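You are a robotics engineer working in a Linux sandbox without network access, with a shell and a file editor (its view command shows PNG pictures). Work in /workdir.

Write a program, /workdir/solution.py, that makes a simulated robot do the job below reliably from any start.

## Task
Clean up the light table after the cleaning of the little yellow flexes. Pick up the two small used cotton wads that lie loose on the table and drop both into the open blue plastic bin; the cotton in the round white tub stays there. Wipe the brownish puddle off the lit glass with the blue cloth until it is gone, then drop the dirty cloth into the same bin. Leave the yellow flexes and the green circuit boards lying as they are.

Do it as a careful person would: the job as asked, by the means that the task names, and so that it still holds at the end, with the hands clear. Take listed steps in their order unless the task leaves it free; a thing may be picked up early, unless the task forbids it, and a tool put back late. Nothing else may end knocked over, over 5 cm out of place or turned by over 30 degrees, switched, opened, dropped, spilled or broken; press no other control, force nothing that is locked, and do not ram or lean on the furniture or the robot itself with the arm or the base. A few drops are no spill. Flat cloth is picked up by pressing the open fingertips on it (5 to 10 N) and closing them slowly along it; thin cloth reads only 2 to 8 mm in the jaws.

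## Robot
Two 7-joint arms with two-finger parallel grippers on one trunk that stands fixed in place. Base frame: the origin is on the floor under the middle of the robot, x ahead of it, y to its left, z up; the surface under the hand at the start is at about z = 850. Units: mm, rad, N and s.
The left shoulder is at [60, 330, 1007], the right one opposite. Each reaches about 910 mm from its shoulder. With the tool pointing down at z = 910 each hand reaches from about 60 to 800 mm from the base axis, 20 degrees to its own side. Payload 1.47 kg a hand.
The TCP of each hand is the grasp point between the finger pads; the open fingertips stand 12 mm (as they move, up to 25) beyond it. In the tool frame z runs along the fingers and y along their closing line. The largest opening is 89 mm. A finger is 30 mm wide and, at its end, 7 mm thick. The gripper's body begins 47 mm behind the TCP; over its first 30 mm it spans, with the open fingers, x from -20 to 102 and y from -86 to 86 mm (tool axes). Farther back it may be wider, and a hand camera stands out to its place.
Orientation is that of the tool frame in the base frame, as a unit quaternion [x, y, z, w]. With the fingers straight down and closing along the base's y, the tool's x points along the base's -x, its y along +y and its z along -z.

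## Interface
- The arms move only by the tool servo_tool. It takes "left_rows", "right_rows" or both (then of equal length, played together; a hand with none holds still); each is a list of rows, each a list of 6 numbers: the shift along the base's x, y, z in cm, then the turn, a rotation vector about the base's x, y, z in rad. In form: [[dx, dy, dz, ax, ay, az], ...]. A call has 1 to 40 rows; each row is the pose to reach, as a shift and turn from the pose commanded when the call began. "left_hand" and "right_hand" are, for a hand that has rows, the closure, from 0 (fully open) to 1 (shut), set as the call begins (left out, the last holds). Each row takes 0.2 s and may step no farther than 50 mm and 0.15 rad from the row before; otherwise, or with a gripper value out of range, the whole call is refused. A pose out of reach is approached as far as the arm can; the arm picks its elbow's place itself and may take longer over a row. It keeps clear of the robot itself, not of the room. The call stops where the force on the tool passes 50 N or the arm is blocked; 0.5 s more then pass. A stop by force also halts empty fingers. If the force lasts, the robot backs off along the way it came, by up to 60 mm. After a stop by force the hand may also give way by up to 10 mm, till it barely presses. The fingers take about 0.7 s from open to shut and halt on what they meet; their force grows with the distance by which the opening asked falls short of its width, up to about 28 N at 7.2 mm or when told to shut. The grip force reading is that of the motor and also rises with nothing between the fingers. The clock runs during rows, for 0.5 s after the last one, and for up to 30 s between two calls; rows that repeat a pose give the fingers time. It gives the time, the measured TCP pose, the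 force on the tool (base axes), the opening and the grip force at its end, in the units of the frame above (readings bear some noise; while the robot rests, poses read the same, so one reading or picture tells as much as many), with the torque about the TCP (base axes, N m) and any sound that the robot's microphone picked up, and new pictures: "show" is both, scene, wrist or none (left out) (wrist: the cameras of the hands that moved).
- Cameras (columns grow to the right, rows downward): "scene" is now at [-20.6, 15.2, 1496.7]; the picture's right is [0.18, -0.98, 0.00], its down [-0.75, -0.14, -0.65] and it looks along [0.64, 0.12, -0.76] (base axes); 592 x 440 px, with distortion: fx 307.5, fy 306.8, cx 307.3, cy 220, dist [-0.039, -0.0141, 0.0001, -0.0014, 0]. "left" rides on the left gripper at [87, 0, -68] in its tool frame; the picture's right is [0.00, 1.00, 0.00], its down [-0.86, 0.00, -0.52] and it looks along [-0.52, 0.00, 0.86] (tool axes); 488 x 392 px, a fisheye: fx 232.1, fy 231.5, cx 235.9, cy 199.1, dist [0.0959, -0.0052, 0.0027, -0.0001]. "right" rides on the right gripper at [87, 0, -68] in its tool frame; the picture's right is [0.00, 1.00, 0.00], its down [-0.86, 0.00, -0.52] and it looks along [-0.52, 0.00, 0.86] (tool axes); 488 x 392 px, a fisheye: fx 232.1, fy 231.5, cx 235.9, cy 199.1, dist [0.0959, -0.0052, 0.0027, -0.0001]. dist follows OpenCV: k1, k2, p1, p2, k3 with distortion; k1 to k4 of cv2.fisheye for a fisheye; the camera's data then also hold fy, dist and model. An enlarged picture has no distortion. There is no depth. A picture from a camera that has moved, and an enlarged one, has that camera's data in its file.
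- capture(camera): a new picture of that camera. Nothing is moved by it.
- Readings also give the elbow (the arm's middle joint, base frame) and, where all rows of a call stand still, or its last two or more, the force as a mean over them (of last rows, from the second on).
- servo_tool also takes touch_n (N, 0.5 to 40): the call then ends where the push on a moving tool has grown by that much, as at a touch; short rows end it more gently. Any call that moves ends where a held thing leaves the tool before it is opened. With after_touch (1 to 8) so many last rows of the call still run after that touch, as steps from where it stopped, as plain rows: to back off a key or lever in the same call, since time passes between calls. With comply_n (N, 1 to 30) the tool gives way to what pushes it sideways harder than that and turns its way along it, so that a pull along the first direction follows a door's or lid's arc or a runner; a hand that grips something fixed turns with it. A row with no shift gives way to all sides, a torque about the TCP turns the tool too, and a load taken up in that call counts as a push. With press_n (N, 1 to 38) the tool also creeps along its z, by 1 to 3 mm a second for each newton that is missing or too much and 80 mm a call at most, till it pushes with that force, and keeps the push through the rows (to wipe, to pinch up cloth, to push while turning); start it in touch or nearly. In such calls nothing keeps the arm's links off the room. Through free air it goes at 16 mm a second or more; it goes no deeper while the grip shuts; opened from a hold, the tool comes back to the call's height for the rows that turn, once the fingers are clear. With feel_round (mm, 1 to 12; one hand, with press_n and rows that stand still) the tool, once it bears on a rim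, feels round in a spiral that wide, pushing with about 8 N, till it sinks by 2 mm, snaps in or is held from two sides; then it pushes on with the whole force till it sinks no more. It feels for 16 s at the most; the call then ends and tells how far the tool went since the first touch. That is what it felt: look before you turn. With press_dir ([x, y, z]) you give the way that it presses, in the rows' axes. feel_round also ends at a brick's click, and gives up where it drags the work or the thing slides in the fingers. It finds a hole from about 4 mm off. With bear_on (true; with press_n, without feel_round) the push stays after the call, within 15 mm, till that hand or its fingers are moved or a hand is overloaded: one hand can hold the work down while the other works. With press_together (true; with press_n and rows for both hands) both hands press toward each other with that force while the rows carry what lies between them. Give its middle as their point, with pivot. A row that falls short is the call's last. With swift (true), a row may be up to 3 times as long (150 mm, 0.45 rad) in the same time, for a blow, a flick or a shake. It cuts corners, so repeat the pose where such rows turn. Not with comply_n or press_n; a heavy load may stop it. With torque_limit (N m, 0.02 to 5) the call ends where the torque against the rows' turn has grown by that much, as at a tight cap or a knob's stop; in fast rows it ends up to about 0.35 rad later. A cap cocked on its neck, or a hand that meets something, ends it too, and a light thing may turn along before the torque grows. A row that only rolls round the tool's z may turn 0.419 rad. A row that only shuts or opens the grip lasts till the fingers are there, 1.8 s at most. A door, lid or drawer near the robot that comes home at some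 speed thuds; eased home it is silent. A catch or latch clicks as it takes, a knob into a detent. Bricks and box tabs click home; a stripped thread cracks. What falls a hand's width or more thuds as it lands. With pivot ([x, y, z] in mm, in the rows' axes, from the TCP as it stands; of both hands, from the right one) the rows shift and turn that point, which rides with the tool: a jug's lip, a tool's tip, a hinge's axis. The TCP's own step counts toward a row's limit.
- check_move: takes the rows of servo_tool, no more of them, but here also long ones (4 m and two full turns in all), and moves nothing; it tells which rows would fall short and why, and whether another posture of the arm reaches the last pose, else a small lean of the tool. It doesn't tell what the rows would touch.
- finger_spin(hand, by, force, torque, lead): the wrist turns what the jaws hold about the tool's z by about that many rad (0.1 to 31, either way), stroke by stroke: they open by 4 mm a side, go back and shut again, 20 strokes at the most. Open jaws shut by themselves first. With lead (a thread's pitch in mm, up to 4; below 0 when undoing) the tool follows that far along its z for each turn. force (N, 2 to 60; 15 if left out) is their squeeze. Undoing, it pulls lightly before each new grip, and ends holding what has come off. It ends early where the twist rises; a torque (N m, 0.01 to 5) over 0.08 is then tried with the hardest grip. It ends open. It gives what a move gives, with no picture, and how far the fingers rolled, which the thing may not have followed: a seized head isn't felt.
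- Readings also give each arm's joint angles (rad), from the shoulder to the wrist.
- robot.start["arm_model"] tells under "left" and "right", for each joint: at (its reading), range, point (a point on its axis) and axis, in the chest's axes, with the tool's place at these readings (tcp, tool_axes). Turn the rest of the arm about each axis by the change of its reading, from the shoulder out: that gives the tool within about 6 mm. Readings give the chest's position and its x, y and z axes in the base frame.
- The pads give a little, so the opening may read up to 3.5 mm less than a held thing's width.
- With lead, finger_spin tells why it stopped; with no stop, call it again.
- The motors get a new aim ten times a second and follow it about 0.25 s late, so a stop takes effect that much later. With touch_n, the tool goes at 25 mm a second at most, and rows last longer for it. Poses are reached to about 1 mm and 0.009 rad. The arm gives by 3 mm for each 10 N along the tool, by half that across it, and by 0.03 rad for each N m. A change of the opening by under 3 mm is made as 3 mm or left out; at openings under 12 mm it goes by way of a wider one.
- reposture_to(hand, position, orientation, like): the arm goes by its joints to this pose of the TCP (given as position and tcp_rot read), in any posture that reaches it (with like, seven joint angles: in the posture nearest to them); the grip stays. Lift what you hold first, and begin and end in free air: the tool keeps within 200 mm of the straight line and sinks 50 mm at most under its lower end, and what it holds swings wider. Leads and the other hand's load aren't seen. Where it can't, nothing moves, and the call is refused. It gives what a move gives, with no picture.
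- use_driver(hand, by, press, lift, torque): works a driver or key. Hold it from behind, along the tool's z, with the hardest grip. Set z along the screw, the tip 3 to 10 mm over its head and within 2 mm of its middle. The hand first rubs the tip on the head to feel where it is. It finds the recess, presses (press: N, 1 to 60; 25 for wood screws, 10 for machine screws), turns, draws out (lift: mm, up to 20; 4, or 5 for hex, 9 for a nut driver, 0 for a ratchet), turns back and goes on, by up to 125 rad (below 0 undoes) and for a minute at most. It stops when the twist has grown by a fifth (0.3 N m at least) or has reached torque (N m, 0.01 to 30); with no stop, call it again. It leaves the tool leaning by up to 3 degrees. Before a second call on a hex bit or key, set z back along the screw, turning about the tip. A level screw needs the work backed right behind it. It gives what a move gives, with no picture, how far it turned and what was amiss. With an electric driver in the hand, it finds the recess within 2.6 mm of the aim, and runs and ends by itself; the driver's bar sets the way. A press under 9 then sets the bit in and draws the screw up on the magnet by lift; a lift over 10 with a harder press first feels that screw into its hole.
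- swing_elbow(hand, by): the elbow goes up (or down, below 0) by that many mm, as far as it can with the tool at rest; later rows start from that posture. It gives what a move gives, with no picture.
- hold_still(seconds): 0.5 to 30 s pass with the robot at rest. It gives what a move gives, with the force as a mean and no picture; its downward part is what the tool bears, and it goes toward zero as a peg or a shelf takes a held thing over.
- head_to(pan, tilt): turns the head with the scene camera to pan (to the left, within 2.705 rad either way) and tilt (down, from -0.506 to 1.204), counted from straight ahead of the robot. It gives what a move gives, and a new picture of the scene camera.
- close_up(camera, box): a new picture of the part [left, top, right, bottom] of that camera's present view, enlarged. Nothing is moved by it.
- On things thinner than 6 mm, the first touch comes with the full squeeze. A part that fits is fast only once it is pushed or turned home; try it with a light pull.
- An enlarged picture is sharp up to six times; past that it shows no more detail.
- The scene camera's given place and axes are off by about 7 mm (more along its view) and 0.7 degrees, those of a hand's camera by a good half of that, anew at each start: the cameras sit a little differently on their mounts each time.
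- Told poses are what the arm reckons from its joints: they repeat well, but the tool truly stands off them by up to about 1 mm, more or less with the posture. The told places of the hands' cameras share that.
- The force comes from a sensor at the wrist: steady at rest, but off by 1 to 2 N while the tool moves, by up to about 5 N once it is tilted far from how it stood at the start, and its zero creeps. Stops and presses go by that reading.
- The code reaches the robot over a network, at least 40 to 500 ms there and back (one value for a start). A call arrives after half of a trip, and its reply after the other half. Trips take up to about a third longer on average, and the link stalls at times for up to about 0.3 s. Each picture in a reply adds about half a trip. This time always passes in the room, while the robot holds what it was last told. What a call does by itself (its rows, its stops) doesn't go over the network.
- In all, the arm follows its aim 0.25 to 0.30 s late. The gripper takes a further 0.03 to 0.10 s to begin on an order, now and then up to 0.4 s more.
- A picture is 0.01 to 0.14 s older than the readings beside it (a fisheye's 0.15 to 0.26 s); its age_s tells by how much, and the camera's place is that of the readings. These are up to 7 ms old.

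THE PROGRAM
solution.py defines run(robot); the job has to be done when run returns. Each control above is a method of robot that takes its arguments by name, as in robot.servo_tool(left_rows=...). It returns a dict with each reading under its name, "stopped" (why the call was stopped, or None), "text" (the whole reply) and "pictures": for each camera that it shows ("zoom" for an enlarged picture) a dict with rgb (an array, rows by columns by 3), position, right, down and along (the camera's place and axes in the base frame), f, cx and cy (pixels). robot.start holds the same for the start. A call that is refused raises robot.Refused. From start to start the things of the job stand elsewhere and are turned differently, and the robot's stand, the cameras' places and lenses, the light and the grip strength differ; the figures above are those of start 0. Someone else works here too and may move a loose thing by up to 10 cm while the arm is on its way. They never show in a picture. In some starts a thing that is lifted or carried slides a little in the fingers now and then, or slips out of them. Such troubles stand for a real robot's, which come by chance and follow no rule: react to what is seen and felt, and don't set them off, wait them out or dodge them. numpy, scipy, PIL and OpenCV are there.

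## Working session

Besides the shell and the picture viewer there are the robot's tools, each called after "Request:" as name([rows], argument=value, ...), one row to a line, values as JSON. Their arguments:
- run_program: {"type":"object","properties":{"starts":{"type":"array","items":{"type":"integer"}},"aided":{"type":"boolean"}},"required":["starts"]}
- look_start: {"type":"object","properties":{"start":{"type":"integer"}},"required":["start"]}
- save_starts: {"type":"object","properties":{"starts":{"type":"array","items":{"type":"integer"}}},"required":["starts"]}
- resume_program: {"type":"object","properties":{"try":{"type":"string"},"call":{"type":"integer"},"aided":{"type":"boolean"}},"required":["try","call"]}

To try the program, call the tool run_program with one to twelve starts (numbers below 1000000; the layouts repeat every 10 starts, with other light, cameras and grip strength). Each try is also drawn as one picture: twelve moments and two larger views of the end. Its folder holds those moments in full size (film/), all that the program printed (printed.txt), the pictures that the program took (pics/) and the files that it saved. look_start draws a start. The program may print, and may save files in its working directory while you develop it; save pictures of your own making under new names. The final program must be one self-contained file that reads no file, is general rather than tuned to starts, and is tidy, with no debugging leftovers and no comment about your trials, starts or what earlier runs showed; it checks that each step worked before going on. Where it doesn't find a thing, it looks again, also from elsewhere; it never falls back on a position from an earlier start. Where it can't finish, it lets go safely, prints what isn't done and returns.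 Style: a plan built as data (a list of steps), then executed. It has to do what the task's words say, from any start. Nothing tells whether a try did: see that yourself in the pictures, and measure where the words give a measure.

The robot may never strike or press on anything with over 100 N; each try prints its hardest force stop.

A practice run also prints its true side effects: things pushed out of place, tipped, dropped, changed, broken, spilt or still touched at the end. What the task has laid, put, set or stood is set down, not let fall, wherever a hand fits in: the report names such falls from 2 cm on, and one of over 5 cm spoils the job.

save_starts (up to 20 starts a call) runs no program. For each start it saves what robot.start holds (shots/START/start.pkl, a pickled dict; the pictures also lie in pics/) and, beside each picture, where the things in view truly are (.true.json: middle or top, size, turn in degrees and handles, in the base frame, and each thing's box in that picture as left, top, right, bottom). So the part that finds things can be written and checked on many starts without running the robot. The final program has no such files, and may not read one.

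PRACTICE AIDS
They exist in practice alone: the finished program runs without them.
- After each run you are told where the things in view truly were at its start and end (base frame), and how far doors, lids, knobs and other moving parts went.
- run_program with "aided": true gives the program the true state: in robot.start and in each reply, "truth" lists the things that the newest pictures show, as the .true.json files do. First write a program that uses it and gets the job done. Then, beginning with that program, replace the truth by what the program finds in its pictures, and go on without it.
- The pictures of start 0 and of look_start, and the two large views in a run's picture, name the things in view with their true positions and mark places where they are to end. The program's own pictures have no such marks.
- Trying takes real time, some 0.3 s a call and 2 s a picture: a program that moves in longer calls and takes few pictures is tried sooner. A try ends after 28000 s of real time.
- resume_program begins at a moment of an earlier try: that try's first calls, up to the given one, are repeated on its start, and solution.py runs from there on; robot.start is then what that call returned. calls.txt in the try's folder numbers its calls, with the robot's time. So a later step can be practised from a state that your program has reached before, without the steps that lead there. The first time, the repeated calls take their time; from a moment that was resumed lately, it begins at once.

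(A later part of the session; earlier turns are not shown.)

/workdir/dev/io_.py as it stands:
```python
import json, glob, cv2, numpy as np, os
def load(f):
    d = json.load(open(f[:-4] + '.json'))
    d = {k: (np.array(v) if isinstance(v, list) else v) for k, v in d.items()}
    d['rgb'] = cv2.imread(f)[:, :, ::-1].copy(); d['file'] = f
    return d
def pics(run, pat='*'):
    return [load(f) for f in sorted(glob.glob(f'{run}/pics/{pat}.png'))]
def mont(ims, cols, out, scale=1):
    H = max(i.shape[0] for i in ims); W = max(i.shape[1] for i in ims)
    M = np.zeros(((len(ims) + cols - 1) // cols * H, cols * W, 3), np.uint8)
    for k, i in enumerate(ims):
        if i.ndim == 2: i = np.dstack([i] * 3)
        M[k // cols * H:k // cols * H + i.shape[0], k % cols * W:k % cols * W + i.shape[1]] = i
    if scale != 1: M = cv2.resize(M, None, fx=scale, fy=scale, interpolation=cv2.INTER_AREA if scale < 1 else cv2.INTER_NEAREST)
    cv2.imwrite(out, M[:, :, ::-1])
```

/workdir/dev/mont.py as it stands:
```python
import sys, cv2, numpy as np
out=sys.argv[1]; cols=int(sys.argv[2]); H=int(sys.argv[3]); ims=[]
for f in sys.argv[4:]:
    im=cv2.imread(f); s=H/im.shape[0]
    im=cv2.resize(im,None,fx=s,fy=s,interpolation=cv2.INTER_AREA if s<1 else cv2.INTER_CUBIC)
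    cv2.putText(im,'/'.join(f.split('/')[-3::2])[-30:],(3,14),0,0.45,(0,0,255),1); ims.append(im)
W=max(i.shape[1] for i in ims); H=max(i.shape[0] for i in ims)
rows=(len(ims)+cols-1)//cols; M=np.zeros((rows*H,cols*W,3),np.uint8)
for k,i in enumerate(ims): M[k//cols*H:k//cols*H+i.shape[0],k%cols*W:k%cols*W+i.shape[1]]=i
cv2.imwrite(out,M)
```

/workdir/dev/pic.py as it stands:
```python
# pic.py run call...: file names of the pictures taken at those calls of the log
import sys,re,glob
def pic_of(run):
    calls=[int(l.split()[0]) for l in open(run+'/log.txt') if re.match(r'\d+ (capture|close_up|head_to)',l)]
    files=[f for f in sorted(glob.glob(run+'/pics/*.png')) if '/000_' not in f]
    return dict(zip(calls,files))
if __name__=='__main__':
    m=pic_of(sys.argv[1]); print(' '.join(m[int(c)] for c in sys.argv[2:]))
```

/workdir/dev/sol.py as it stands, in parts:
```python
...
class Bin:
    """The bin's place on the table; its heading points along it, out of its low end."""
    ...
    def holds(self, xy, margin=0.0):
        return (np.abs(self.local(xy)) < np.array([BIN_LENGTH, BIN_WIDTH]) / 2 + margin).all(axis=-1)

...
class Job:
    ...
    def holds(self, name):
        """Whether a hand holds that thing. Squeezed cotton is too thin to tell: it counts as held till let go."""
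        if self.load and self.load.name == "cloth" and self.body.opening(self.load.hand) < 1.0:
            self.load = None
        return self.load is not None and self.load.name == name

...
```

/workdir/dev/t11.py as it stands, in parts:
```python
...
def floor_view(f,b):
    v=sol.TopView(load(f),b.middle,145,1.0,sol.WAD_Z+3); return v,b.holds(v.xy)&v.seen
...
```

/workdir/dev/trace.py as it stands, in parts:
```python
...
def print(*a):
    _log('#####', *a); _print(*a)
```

Request:
run_program(starts=[50,51,53,55,56], aided=true)

```text
start 50: the program ran to its end; ended at 302 s after 155 calls; force stops 0; side effects: cloth was laid on the spill, not wiped over it; picture: runs/027_start50/film.png
truly, at the start (base frame, mm): used cotton wad middle [530.0, -161.0, 853.0]; parts bin middle [331.0, 151.0, 912.0], turned 96.0 degrees; cotton wad middle [608.0, 160.0, 854.0]; microfibre cloth middle [343.0, -202.0, 851.0], its own corners [[266.0, -128.0, 851.0], [270.0, -275.0, 851.0], [417.0, -275.0, 851.0], [413.0, -128.0, 851.0]], 100% lying open
truly, at the end (base frame, mm): used cotton wad middle [282.0, 129.0, 857.0]; parts bin middle [331.0, 151.0, 912.0], turned 96.0 degrees; cotton wad middle [376.0, 137.0, 859.0]; microfibre cloth middle [513.0, -17.0, 858.0], its own corners [[556.0, 34.0, 851.0], [509.0, 44.0, 851.0], [461.0, -76.0, 851.0], [556.0, -61.0, 851.0]], 39% lying open; driver flex middle [499.0, 564.0, 850.0], turned -18.0 degrees; middle of the flex middle [512.0, 560.0, 850.0], turned to 0.0 degrees (shut 0.0, open 80.0); curled end of the flex middle [539.0, -375.0, 856.0], turned to 1.3 degrees (shut 0.0, open 80.0); curled end of the flex middle [525.0, 556.0, 852.0], turned to 1.3 degrees (shut 0.0, open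 80.0); middle of the flex middle [540.0, -362.0, 854.0], turned to 0.0 degrees (shut 0.0, open 80.0); driver flex middle [541.0, -349.0, 854.0], turned -94.0 degrees; clear flex box middle [555.0, -360.0, 864.0], turned -90.0 degrees; curled end of the flex middle [573.0, -373.0, 856.0], turned to 1.3 degrees (shut 0.0, open 80.0); middle of the flex middle [572.0, -360.0, 854.0], turned to 0.0 degrees (shut 0.0, open 80.0); driver flex middle [571.0, -347.0, 854.0], turned -87.0 degrees
truly, parts that move: middle of the flex turns from 0 (shut) to 80 (open) degrees: 0 at the start, 0 to 0 on the way, 0 at the end; curled end of the flex turns from 0 (shut) to 80 (open) degrees: 1.3 at the start, 1.3 to 1.3 on the way, 1.3 at the end; middle of the flex turns from 0 (shut) to 80 (open) degrees: 0 at the start, 0 to 0 on the way, 0 at the end; curled end of the flex turns from 0 (shut) to 80 (open) degrees: 1.3 at the start, 1.3 to 1.3 on the way, 1.3 at the end; curled end of the flex turns from 0 (shut) to 80 (open) degrees: 1.3 at the start, 1.3 to 1.3 on the way, 1.3 at the end; middle of the flex turns from 0 (shut) to 80 (open) degrees: 0 at the start, 0 to 0 on the way, 0 at the end; curled end of the flex turns from 0 (shut) to 80 (open) degrees: 1.3 at the start, 1.3 to 1.3 on the way, 1.3 at the end; middle of the flex turns from 0 (shut) to 80 (open) degrees: 0 at the start, 0 to 0 on the way, 0 at the end
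Done: the bin is found.
Setback: what was to be picked up does not show between the fingers.
Done: the first cotton wad is in the bin.
Done: the second cotton wad is in the bin.
Setback: the cloth is not in the fingers.
Setback: the cloth is not where it was seen.
Setback: the cloth is not where it was seen.
Setback: the cloth is not where it was seen.
Setback: the cloth is not where it was seen.
Setback: the cloth is not where it was seen.
Setback: the cloth is not where it was seen.
NOT done: the puddle is wiped off the glass.
Done: the cloth is in the bin.
Done: the hands are clear.

start 51: the program ran to its end; ended at 423 s after 214 calls; force stops 0; side effects: none; picture: runs/027_start51/film.png
truly, at the start (base frame, mm): used cotton wad middle [530.0, -111.0, 853.0]; parts bin middle [361.0, 245.0, 912.0], turned 22.0 degrees; cotton wad middle [608.0, 210.0, 854.0]; microfibre cloth middle [343.0, -152.0, 851.0], its own corners [[266.0, -78.0, 851.0], [270.0, -225.0, 851.0], [417.0, -225.0, 851.0], [413.0, -78.0, 851.0]], 100% lying open; curled end of the flex middle [539.0, -325.0, 856.0], turned to 1.3 degrees (shut 0.0, open 80.0); middle of the flex middle [540.0, -312.0, 854.0], turned to 0.0 degrees (shut 0.0, open 80.0); driver flex middle [541.0, -299.0, 854.0], turned -94.0 degrees; clear flex box middle [555.0, -310.0, 864.0], turned -90.0 degrees; curled end of the flex middle [573.0, -323.0, 856.0], turned to 1.3 degrees (shut 0.0, open 80.0); middle of the flex middle [572.0, -310.0, 854.0], turned to 0.0 degrees (shut 0.0, open 80.0); driver flex middle [571.0, -297.0, 854.0], turned -87.0 degrees
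truly, at the end (base frame, mm): parts bin middle [361.0, 245.0, 912.0], turned 22.0 degrees; cotton wad middle [323.0, 266.0, 858.0]; microfibre cloth middle [363.0, 254.0, 863.0], its own corners [[353.0, 306.0, 855.0], [366.0, 320.0, 872.0], [357.0, 189.0, 855.0], [390.0, 215.0, 859.0]], 34% lying open; driver flex middle [499.0, 614.0, 850.0], turned -18.0 degrees; curled end of the flex middle [539.0, -325.0, 856.0], turned to 1.3 degrees (shut 0.0, open 80.0); middle of the flex middle [512.0, 610.0, 850.0], turned to 0.0 degrees (shut 0.0, open 80.0); curled end of the flex middle [524.0, 606.0, 852.0], turned to 1.3 degrees (shut 0.0, open 80.0); middle of the flex middle [540.0, -312.0, 854.0], turned to 0.0 degrees (shut 0.0, open 80.0); driver flex middle [541.0, -299.0, 854.0], turned -94.0 degrees; clear flex box middle [555.0, -310.0, 864.0], turned -90.0 degrees
truly, parts that move: curled end of the flex turns from 0 (shut) to 80 (open) degrees: 1.3 at the start, 1.3 to 1.3 on the way, 1.3 at the end; middle of the flex turns from 0 (shut) to 80 (open) degrees: 0 at the start, 0 to 0 on the way, 0 at the end; curled end of the flex turns from 0 (shut) to 80 (open) degrees: 1.3 at the start, 1.3 to 1.3 on the way, 1.3 at the end; middle of the flex turns from 0 (shut) to 80 (open) degrees: 0 at the start, 0 to 0 on the way, 0 at the end; middle of the flex turns from 0 (shut) to 80 (open) degrees: 0 at the start, 0 to 0 on the way, 0 at the end; curled end of the flex turns from 0 (shut) to 80 (open) degrees: 1.3 at the start, 1.3 to 1.3 on the way, 1.3 at the end; middle of the flex turns from 0 (shut) to 80 (open) degrees: 0 at the start, 0 to 0 on the way, 0 at the end; curled end of the flex turns from 0 (shut) to 80 (open) degrees: 1.3 at the start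, 1.3 to 1.3 on the way, 1.3 at the end
Done: the bin is found.
Setback: what was to be picked up does not show between the fingers.
Done: the first cotton wad is in the bin.
Done: the second cotton wad is in the bin.
Setback: the cloth is not in the fingers.
Setback: what was to be picked up does not show between the fingers.
Done: the puddle is wiped off the glass.
Done: the cloth is in the bin.
Done: the hands are clear.

start 53: the program ran to its end; ended at 893 s after 467 calls; force stops 0; side effects: none; picture: runs/027_start53/film.png
truly, at the start (base frame, mm): used cotton wad middle [530.0, -111.0, 853.0]; parts bin middle [380.0, 60.0, 912.0], turned 11.0 degrees; cotton wad middle [608.0, 210.0, 854.0]; microfibre cloth middle [343.0, -152.0, 851.0], its own corners [[266.0, -78.0, 851.0], [270.0, -225.0, 851.0], [417.0, -225.0, 851.0], [413.0, -78.0, 851.0]], 100% lying open; driver flex middle [541.0, -299.0, 854.0], turned -94.0 degrees; curled end of the flex middle [539.0, -325.0, 856.0], turned to 1.3 degrees (shut 0.0, open 80.0); clear flex box middle [555.0, -310.0, 864.0], turned -90.0 degrees; driver flex middle [571.0, -297.0, 854.0], turned -87.0 degrees
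truly, at the end (base frame, mm): used cotton wad middle [321.0, 119.0, 857.0]; parts bin middle [380.0, 60.0, 912.0], turned 11.0 degrees; cotton wad middle [361.0, 59.0, 859.0]; microfibre cloth middle [541.0, 39.0, 859.0], its own corners [[475.0, 4.0, 851.0], [605.0, 14.0, 851.0], [607.0, 61.0, 853.0], [488.0, 67.0, 851.0]], 32% lying open; curled end of the flex middle [539.0, -325.0, 856.0], turned to 1.3 degrees (shut 0.0, open 80.0); middle of the flex middle [540.0, -312.0, 854.0], turned to 0.0 degrees (shut 0.0, open 80.0); driver flex middle [541.0, -299.0, 854.0], turned -94.0 degrees; clear flex box middle [555.0, -310.0, 864.0], turned -90.0 degrees
truly, parts that move: curled end of the flex turns from 0 (shut) to 80 (open) degrees: 1.3 at the start, 1.3 to 1.3 on the way, 1.3 at the end; middle of the flex turns from 0 (shut) to 80 (open) degrees: 0 at the start, 0 to 0 on the way, 0 at the end; curled end of the flex turns from 0 (shut) to 80 (open) degrees: 1.3 at the start, 1.3 to 1.3 on the way, 1.3 at the end; curled end of the flex turns from 0 (shut) to 80 (open) degrees: 1.3 at the start, 1.3 to 1.3 on the way, 1.3 at the end; curled end of the flex turns from 0 (shut) to 80 (open) degrees: 1.3 at the start, 1.3 to 1.3 on the way, 1.3 at the end; curled end of the flex turns from 0 (shut) to 80 (open) degrees: 1.3 at the start, 1.3 to 1.3 on the way, 1.3 at the end; tweezer leg turns from 0 (shut) to 4 (open) degrees: -0 at the start, -0 to -0 on the way, -0 at the end; solvent dish slides from 0 (shut) to 6 (open) mm: -0 at the start, -0 to -0 on the way, -0 at the end
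Done: the bin is found.
Setback: what was to be picked up does not show between the fingers.
Setback: the bin is not where it was.
Done: the first cotton wad is in the bin.
Done: the second cotton wad is in the bin.
Setback: the cloth is not in the fingers.
Setback: the cloth is not in view.
Setback: the cloth is not in view.
Setback: the cloth is not in view.
Setback: the cloth is not in view.
Setback: the cloth is not in view.
Setback: the cloth is not in view.
NOT done: the puddle is wiped off the glass.
Done: the cloth is in the bin.
Done: the hands are clear.

start 55: the program ran to its end; ended at 668 s after 388 calls; force stops 0; side effects: none; picture: runs/027_start55/film.png
truly, at the start (base frame, mm): used cotton wad middle [530.0, -61.0, 853.0]; parts bin middle [572.0, 355.0, 912.0], turned -141.0 degrees; cotton wad middle [666.0, 250.0, 854.0]; microfibre cloth middle [343.0, -102.0, 851.0], its own corners [[266.0, -28.0, 851.0], [270.0, -175.0, 851.0], [417.0, -175.0, 851.0], [413.0, -28.0, 851.0]], 100% lying open
truly, at the end (base frame, mm): used cotton wad middle [610.0, 321.0, 857.0]; parts bin middle [572.0, 355.0, 912.0], turned -141.0 degrees; cotton wad middle [530.0, 386.0, 858.0]; microfibre cloth middle [581.0, 103.0, 859.0], its own corners [[592.0, 174.0, 851.0], [556.0, 162.0, 853.0], [544.0, 56.0, 851.0], [616.0, 45.0, 851.0]], 37% lying open
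truly, parts that move: curled end of the flex turns from 0 (shut) to 80 (open) degrees: 1.3 at the start, 1.3 to 1.3 on the way, 1.3 at the end; middle of the flex turns from 0 (shut) to 80 (open) degrees: 0 at the start, 0 to 0 on the way, 0 at the end; tweezer leg turns from 0 (shut) to 4 (open) degrees: -0 at the start, -0 to -0 on the way, -0 at the end; middle of the flex turns from 0 (shut) to 80 (open) degrees: 0 at the start, 0 to 0 on the way, 0 at the end; middle of the flex turns from 0 (shut) to 80 (open) degrees: 0 at the start, 0 to 0 on the way, 0 at the end; curled end of the flex turns from 0 (shut) to 80 (open) degrees: 1.3 at the start, 1.3 to 1.3 on the way, 1.3 at the end; curled end of the flex turns from 0 (shut) to 80 (open) degrees: 1.3 at the start, 1.3 to 1.3 on the way, 1.3 at the end; solvent dish slides from 0 (shut) to 6 (open) mm: -0 at the start, -0 to -0 on the way, -0 at the end
Done: the bin is found.
Setback: what was to be picked up does not show between the fingers.
Setback: what was to be picked up does not show between the fingers.
Done: the first cotton wad is in the bin.
Done: the second cotton wad is in the bin.
Setback: what was to be picked up does not show between the fingers.
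Setback: the cloth is not in the fingers.
Setback: the cloth is not in view.
Setback: the cloth is not where it was seen.
Setback: the cloth is not in view.
Setback: the cloth is not where it was seen.
Setback: the cloth is not in view.
NOT done: the puddle is wiped off the glass.
Done: the cloth is in the bin.
Done: the hands are clear.

start 56: the program ran to its end; ended at 528 s after 237 calls; force stops 0; side effects: none; picture: runs/027_start56/film.png
truly, at the start (base frame, mm): used cotton wad middle [530.0, -111.0, 853.0]; parts bin middle [334.0, 76.0, 912.0], turned 81.0 degrees; cotton wad middle [608.0, 210.0, 854.0]; microfibre cloth middle [343.0, -152.0, 851.0], its own corners [[266.0, -78.0, 851.0], [270.0, -225.0, 851.0], [417.0, -225.0, 851.0], [413.0, -78.0, 851.0]], 100% lying open
truly, at the end (base frame, mm): used cotton wad middle [285.0, 60.0, 859.0]; parts bin middle [334.0, 76.0, 912.0], turned 81.0 degrees; microfibre cloth middle [324.0, 81.0, 865.0], its own corners [[255.0, 86.0, 855.0], [335.0, 52.0, 855.0], [389.0, 105.0, 855.0], [266.0, 123.0, 855.0]], 35% lying open; driver flex middle [499.0, 614.0, 850.0], turned -18.0 degrees; curled end of the flex middle [539.0, -325.0, 856.0], turned to 1.3 degrees (shut 0.0, open 80.0); middle of the flex middle [512.0, 610.0, 850.0], turned to 0.0 degrees (shut 0.0, open 80.0); curled end of the flex middle [524.0, 606.0, 852.0], turned to 1.3 degrees (shut 0.0, open 80.0); middle of the flex middle [540.0, -312.0, 854.0], turned to 0.0 degrees (shut 0.0, open 80.0); driver flex middle [541.0, -299.0, 854.0], turned -94.0 degrees; clear flex box middle [555.0, -310.0, 864.0], turned -90.0 degrees
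truly, parts that move: middle of the flex turns from 0 (shut) to 80 (open) degrees: 0 at the start, 0 to 0 on the way, 0 at the end; curled end of the flex turns from 0 (shut) to 80 (open) degrees: 1.3 at the start, 1.3 to 1.3 on the way, 1.3 at the end; curled end of the flex turns from 0 (shut) to 80 (open) degrees: 1.3 at the start, 1.3 to 1.3 on the way, 1.3 at the end; curled end of the flex turns from 0 (shut) to 80 (open) degrees: 1.3 at the start, 1.3 to 1.3 on the way, 1.3 at the end; curled end of the flex turns from 0 (shut) to 80 (open) degrees: 1.3 at the start, 1.3 to 1.3 on the way, 1.3 at the end; tweezer leg turns from 0 (shut) to 4 (open) degrees: -0 at the start, -0 to -0 on the way, -0 at the end; solvent dish slides from 0 (shut) to 6 (open) mm: -0 at the start, -0 to -0 on the way, -0 at the end; dispenser lid turns from 0 (shut) to 115 (open) degrees: 115 at the start, 115 to 115 on the way, 115 at the end
Done: the bin is found.
Done: the first cotton wad is in the bin.
Setback: what was to be picked up does not show between the fingers.
Done: the second cotton wad is in the bin.
Setback: the cloth is not in the fingers.
Setback: what was to be picked up does not show between the fingers.
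Setback: what was to be picked up does not show between the fingers.
Setback: what was to be picked up does not show between the fingers.
Done: the puddle is wiped off the glass.
Done: the cloth is in the bin.
Done: the hands are clear.
```

```bash
cd /workdir; cat > dev/t20.py <<'E'
import sys; sys.path.insert(0,'dev')
from t11 import *
from sol import *
def cl_cases():
    for run in sorted(glob.glob('runs/0[12][0-9]_*')):
        try: L=open(run+'/log.txt').read().split('\n')
        except Exception: continue
        m=pic_of(run); bin_=None; call=None; cloth=None; seen=set()
        for l in L:
            g=re.search(r'find_bin Bin\(\[ *([-\d.]+) +([-\d.]+) *\], (-?\d+)',l)
            if g: bin_=Bin(float(g[1]),float(g[2]),math.radians(int(g[3])-90))
            g=re.match(r'(\d+) close_up',l)
            if g: call=int(g[1])
            g=re.search(r'TRUTH microfibre cloth (\[.*\])',l)
            if g: cloth=json.loads(g[1])
            if '_on_floor' in l and call in m and bin_ is not None:
                has='cloth_on' in l and (cloth is None or (bool(bin_.holds(np.array(cloth[:2]))) and cloth[2]<880))
                key=(has,'cloth_on' in l)
                if key in seen: continue
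                seen.add(key); yield run,call,m[call],bin_,has
if __name__=='__main__':
    import pickle
    out=[]
    for run,call,f,b,has in cl_cases():
        v,fl=floor_view(f,b); out.append((run,call,v,fl,has))
    pickle.dump(out,open('view/floors.pkl','wb')); print(len(out),sum(o[4] for o in out))
    sel=[o for o in out if o[4]][::4][:8]+[o for o in out if not o[4]][::-6][:8]
    ims=[]
    for name,fn,lo,hi in (('rgb',None,0,0),('b-r',lambda l,r,b:b-r,0.5,1.7),('blue',lambda l,r,b:b,0.2,1.1),('hue',lambda l,r,b:b+0.9*r,-0.2,0.5)):
        for run,call,v,fl,has in sel[:4]+sel[8:12]:
            if fn is None: ims.append(np.clip(v.rgb*1.6,0,255).astype(np.uint8))
            else: ims.append(cv2.applyColorMap((np.clip((fn(*np.moveaxis(v.tones,-1,0))-lo)/(hi-lo),0,1)*255).astype(np.uint8),cv2.COLORMAP_JET)[...,::-1])
    mont(ims,8,'view/a.png',0.7)
E
python3 dev/t20.py; F=""; for s in 50 53 55; do c=$(sed -n '/slips while/,$p' runs/027_start$s/log.txt | grep "head_to\|capture" | cut -d' ' -f1 | head -3); F="$F $(python3 dev/pic.py runs/027_start$s $c)"; done; python3 dev/mont.py view/b.png 3 330 $F
```

```text
69 25
```

View /workdir/view/a.png

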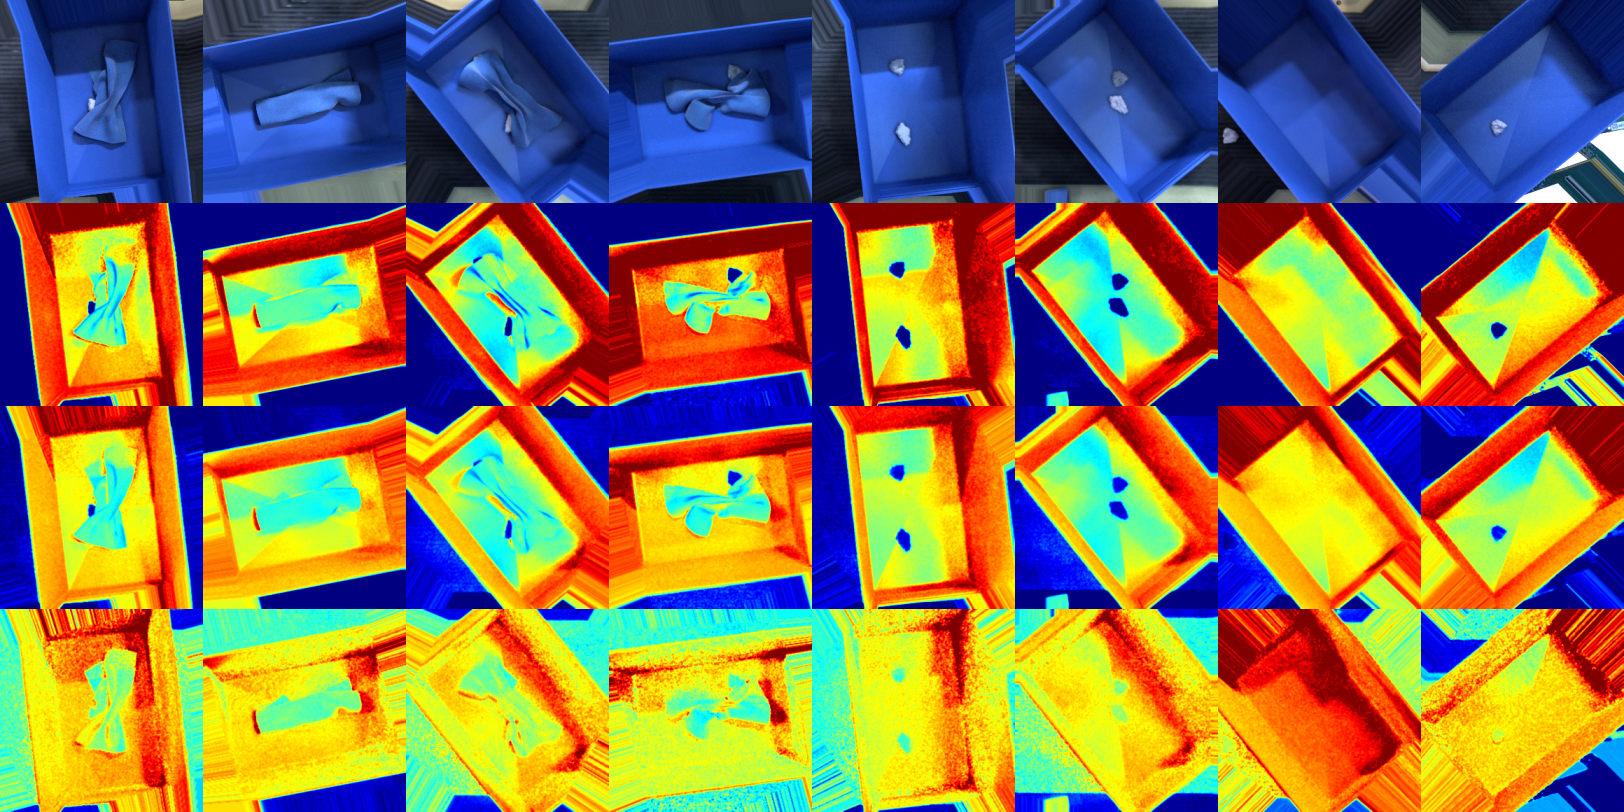

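View /workdir/view/b.png

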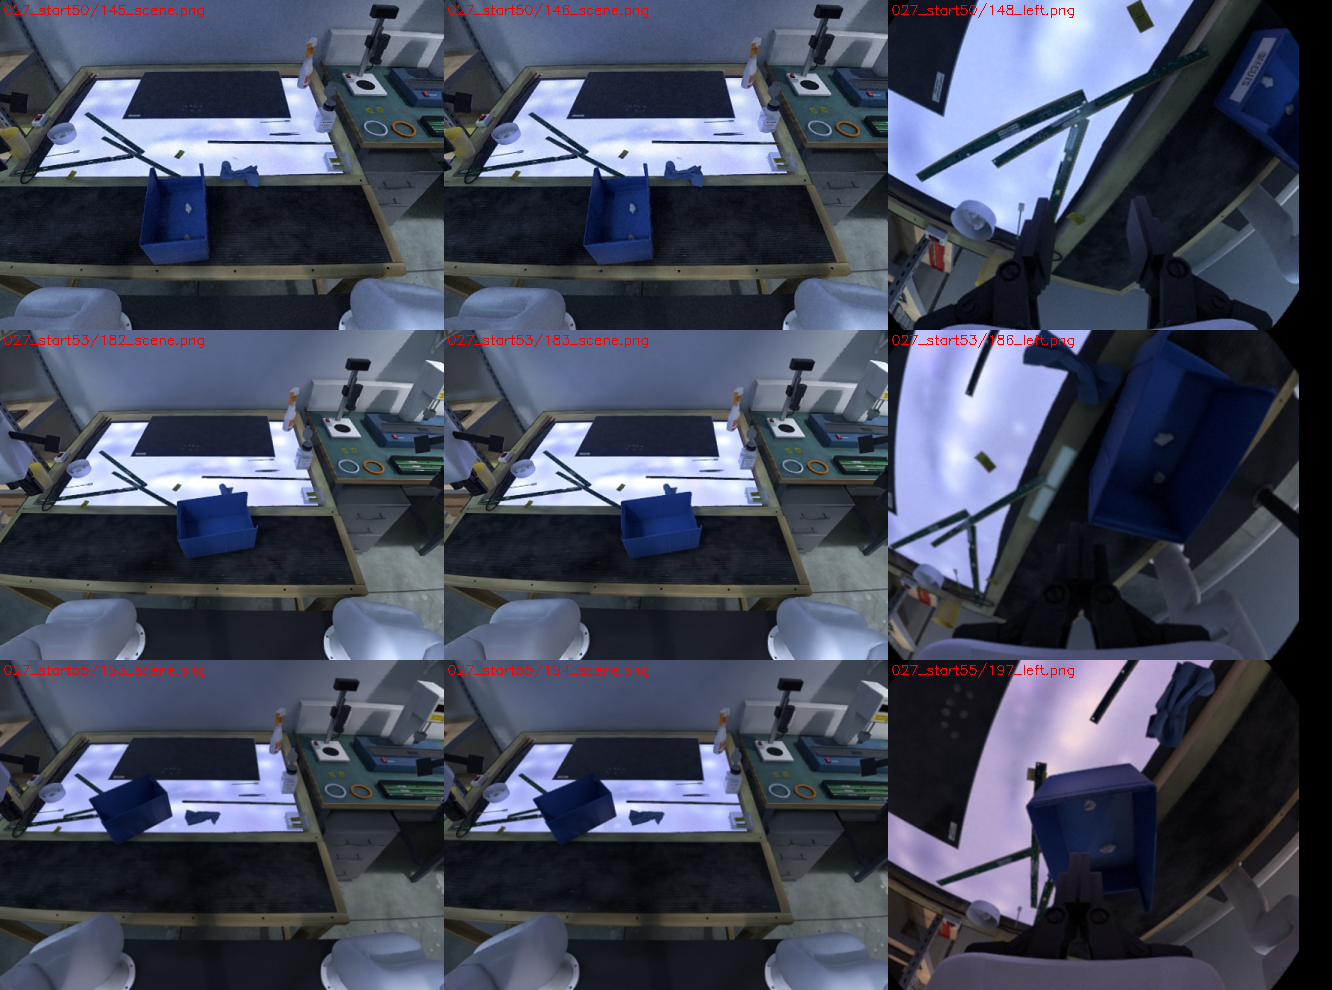

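```bash
cd /workdir && ls && wc -l src/*.py && cat dev/build.sh && cat src/10_head.py src/20_pictures.py
```

```text
dev
pics
runs
shots
solution.py
src
start0
view
   27 src/10_head.py
   91 src/20_pictures.py
   69 src/30_wads.py
  145 src/40_bin.py
   33 src/50_glass.py
  147 src/60_geometry.py
  199 src/65_planning.py
  190 src/70_body.py
  436 src/80_job.py
   33 src/90_plan.py
 1370 total
#!/bin/bash
# build.sh: dev/sol.py only; build.sh trace: solution.py with the trace; build.sh faults a,b: with faults; build.sh go: plain solution.py
cd /workdir; cat src/[0-9]*.py > dev/sol.py; python3 -m py_compile dev/sol.py || exit 1
[ "$1" = go ] && cp dev/sol.py solution.py
[ "$1" = trace ] && cat dev/sol.py dev/trace.py > solution.py
[ "$1" = faults ] && { cat dev/sol.py dev/trace.py dev/faults.py; echo "FAULTS = '$2'.split(',')"; } > solution.py
true
"""Clean up the light table: bin the two loose cotton wads, wipe up the puddle, bin the cloth.

Lengths are in mm, angles in rad and forces in N; places are in the robot's base frame.
"""
import contextlib
import functools
import itertools
import math
from collections import namedtuple
from itertools import product

import cv2
import numpy as np
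from scipy import ndimage
from scipy.optimize import minimize
from scipy.spatial import cKDTree
from scipy.spatial.transform import Rotation

TABLE = 850.0                   # height of the glass and of the mat before it
WAD_COUNT = 2
WAD_Z = TABLE + 4               # height of a lying wad's middle
BIN_LENGTH, BIN_WIDTH, BIN_HEIGHT = 235.0, 150.0, 125.0
BIN_WALL = 11.0                 # thickness of its walls with their ledge
BIN_LIP = 62.0                  # height of the bin's low front wall
RIM = TABLE + BIN_HEIGHT
GLASS_CELL = 1.5                # grain of the maps of the glass


# ---------------------------------------------------------------- pictures

def project(pic, points):
    """Columns and rows at which a picture shows these points; far negative if out of its view."""
    ray = np.asarray(points, float) - pic["position"]
    x, y, z = ray @ pic["right"], ray @ pic["down"], ray @ pic["along"]
    off = np.maximum(np.hypot(x, y), 1e-9)
    angle = np.arctan2(off, z)
    k = pic.get("dist")
    if pic.get("model") == "fisheye":
        in_view = angle < 1.08
        a2 = angle ** 2
        radius = angle * (1 + a2 * (k[0] + a2 * (k[1] + a2 * (k[2] + a2 * k[3]))))
        u, v = x / off * radius, y / off * radius
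    else:
        in_view = angle < 0.95
        depth = np.where(in_view, z, 1e9)
        u, v = x / depth, y / depth
        if k is not None:
            r2 = u * u + v * v
            gain = 1 + r2 * (k[0] + r2 * (k[1] + r2 * k[4]))
            u, v = (u * gain + 2 * k[2] * u * v + k[3] * (r2 + 2 * u * u),
                    v * gain + 2 * k[3] * u * v + k[2] * (r2 + 2 * v * v))
    return (np.where(in_view, pic["f"] * u + pic["cx"], -999.0),
            np.where(in_view, pic.get("fy", pic["f"]) * v + pic["cy"], -999.0))


def in_the_clear(pic, u, v):
    """Which pixels are free of what a hand's camera sees of the hand itself, and of its blind corners."""
    rows, columns = pic["rgb"].shape[:2]
    if pic.get("model") != "fisheye":
        return np.ones(np.shape(u), bool)
    return (v < 0.57 * rows) & (np.hypot(u - columns / 2, v - rows / 2) < 0.54 * columns)


def tones(rgb):
    """Log brightness, redness and blueness: differences of these do not depend on the exposure."""
    red, green, blue = np.moveaxis(np.log(rgb.astype(np.float32) + 6), -1, 0)
    return np.dstack([(red + green + blue) / 3, red - green, blue - green])


def disc(radius):
    size = 2 * int(round(radius)) + 1
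    return cv2.getStructuringElement(cv2.MORPH_ELLIPSE, (size, size))


def opened(mask, radius):
    return cv2.morphologyEx(mask.astype(np.uint8), cv2.MORPH_OPEN, disc(radius)) > 0


def grown(mask, radius):
    return cv2.distanceTransform((~mask).astype(np.uint8), cv2.DIST_L2, 5) <= radius


def blobs(mask, least):
    """The connected parts of a mask that have at least so many cells, the largest first."""
    _, labels, stats, _ = cv2.connectedComponentsWithStats(mask.astype(np.uint8))
    order = 1 + np.argsort(-stats[1:, cv2.CC_STAT_AREA])
    return [labels == k for k in order if stats[k, cv2.CC_STAT_AREA] >= least]


def at_height(xy, z):
    xy = np.asarray(xy, float)
    return np.concatenate([xy, np.full(xy.shape[:-1] + (1,), float(z))], axis=-1)


class TopView:
    """A picture redrawn on a level plane, in square cells, about a given middle."""

    def __init__(self, pic, middle, half, cell, z=TABLE):
        axes = [m + np.arange(-h, h, cell) for m, h in zip(middle, np.broadcast_to(half, 2))]
        self.xy = np.dstack(np.meshgrid(*axes, indexing="ij"))
        self.cell = cell
        u, v = (a.astype(np.float32) for a in project(pic, at_height(self.xy, z)))
        rows, columns = pic["rgb"].shape[:2]
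        self.seen = (u > 0) & (v > 0) & (u < columns - 1) & (v < rows - 1) & in_the_clear(pic, u, v)
        self.rgb = cv2.remap(pic["rgb"], u, v, cv2.INTER_LINEAR, borderMode=cv2.BORDER_REPLICATE)
        self.tones = cv2.GaussianBlur(tones(self.rgb), (0, 0), max(0.8, 0.7 / cell))

    def lit(self):
        """Where the lit glass shows."""
        light = self.tones[..., 0]
        level = np.percentile(light[self.seen], 97) if self.seen.any() else 0.0
        return self.seen & (light > max(level - 0.42, math.log(115))) & (self.tones[..., 1] > -0.2)

    def sample(self, layer, xy):
        """The values of a layer at these places; nought outside the view."""
        cells = (np.asarray(xy) - self.xy[0, 0]) / self.cell
        return ndimage.map_coordinates(layer.astype(np.float32), np.moveaxis(cells, -1, 0), order=0)
```

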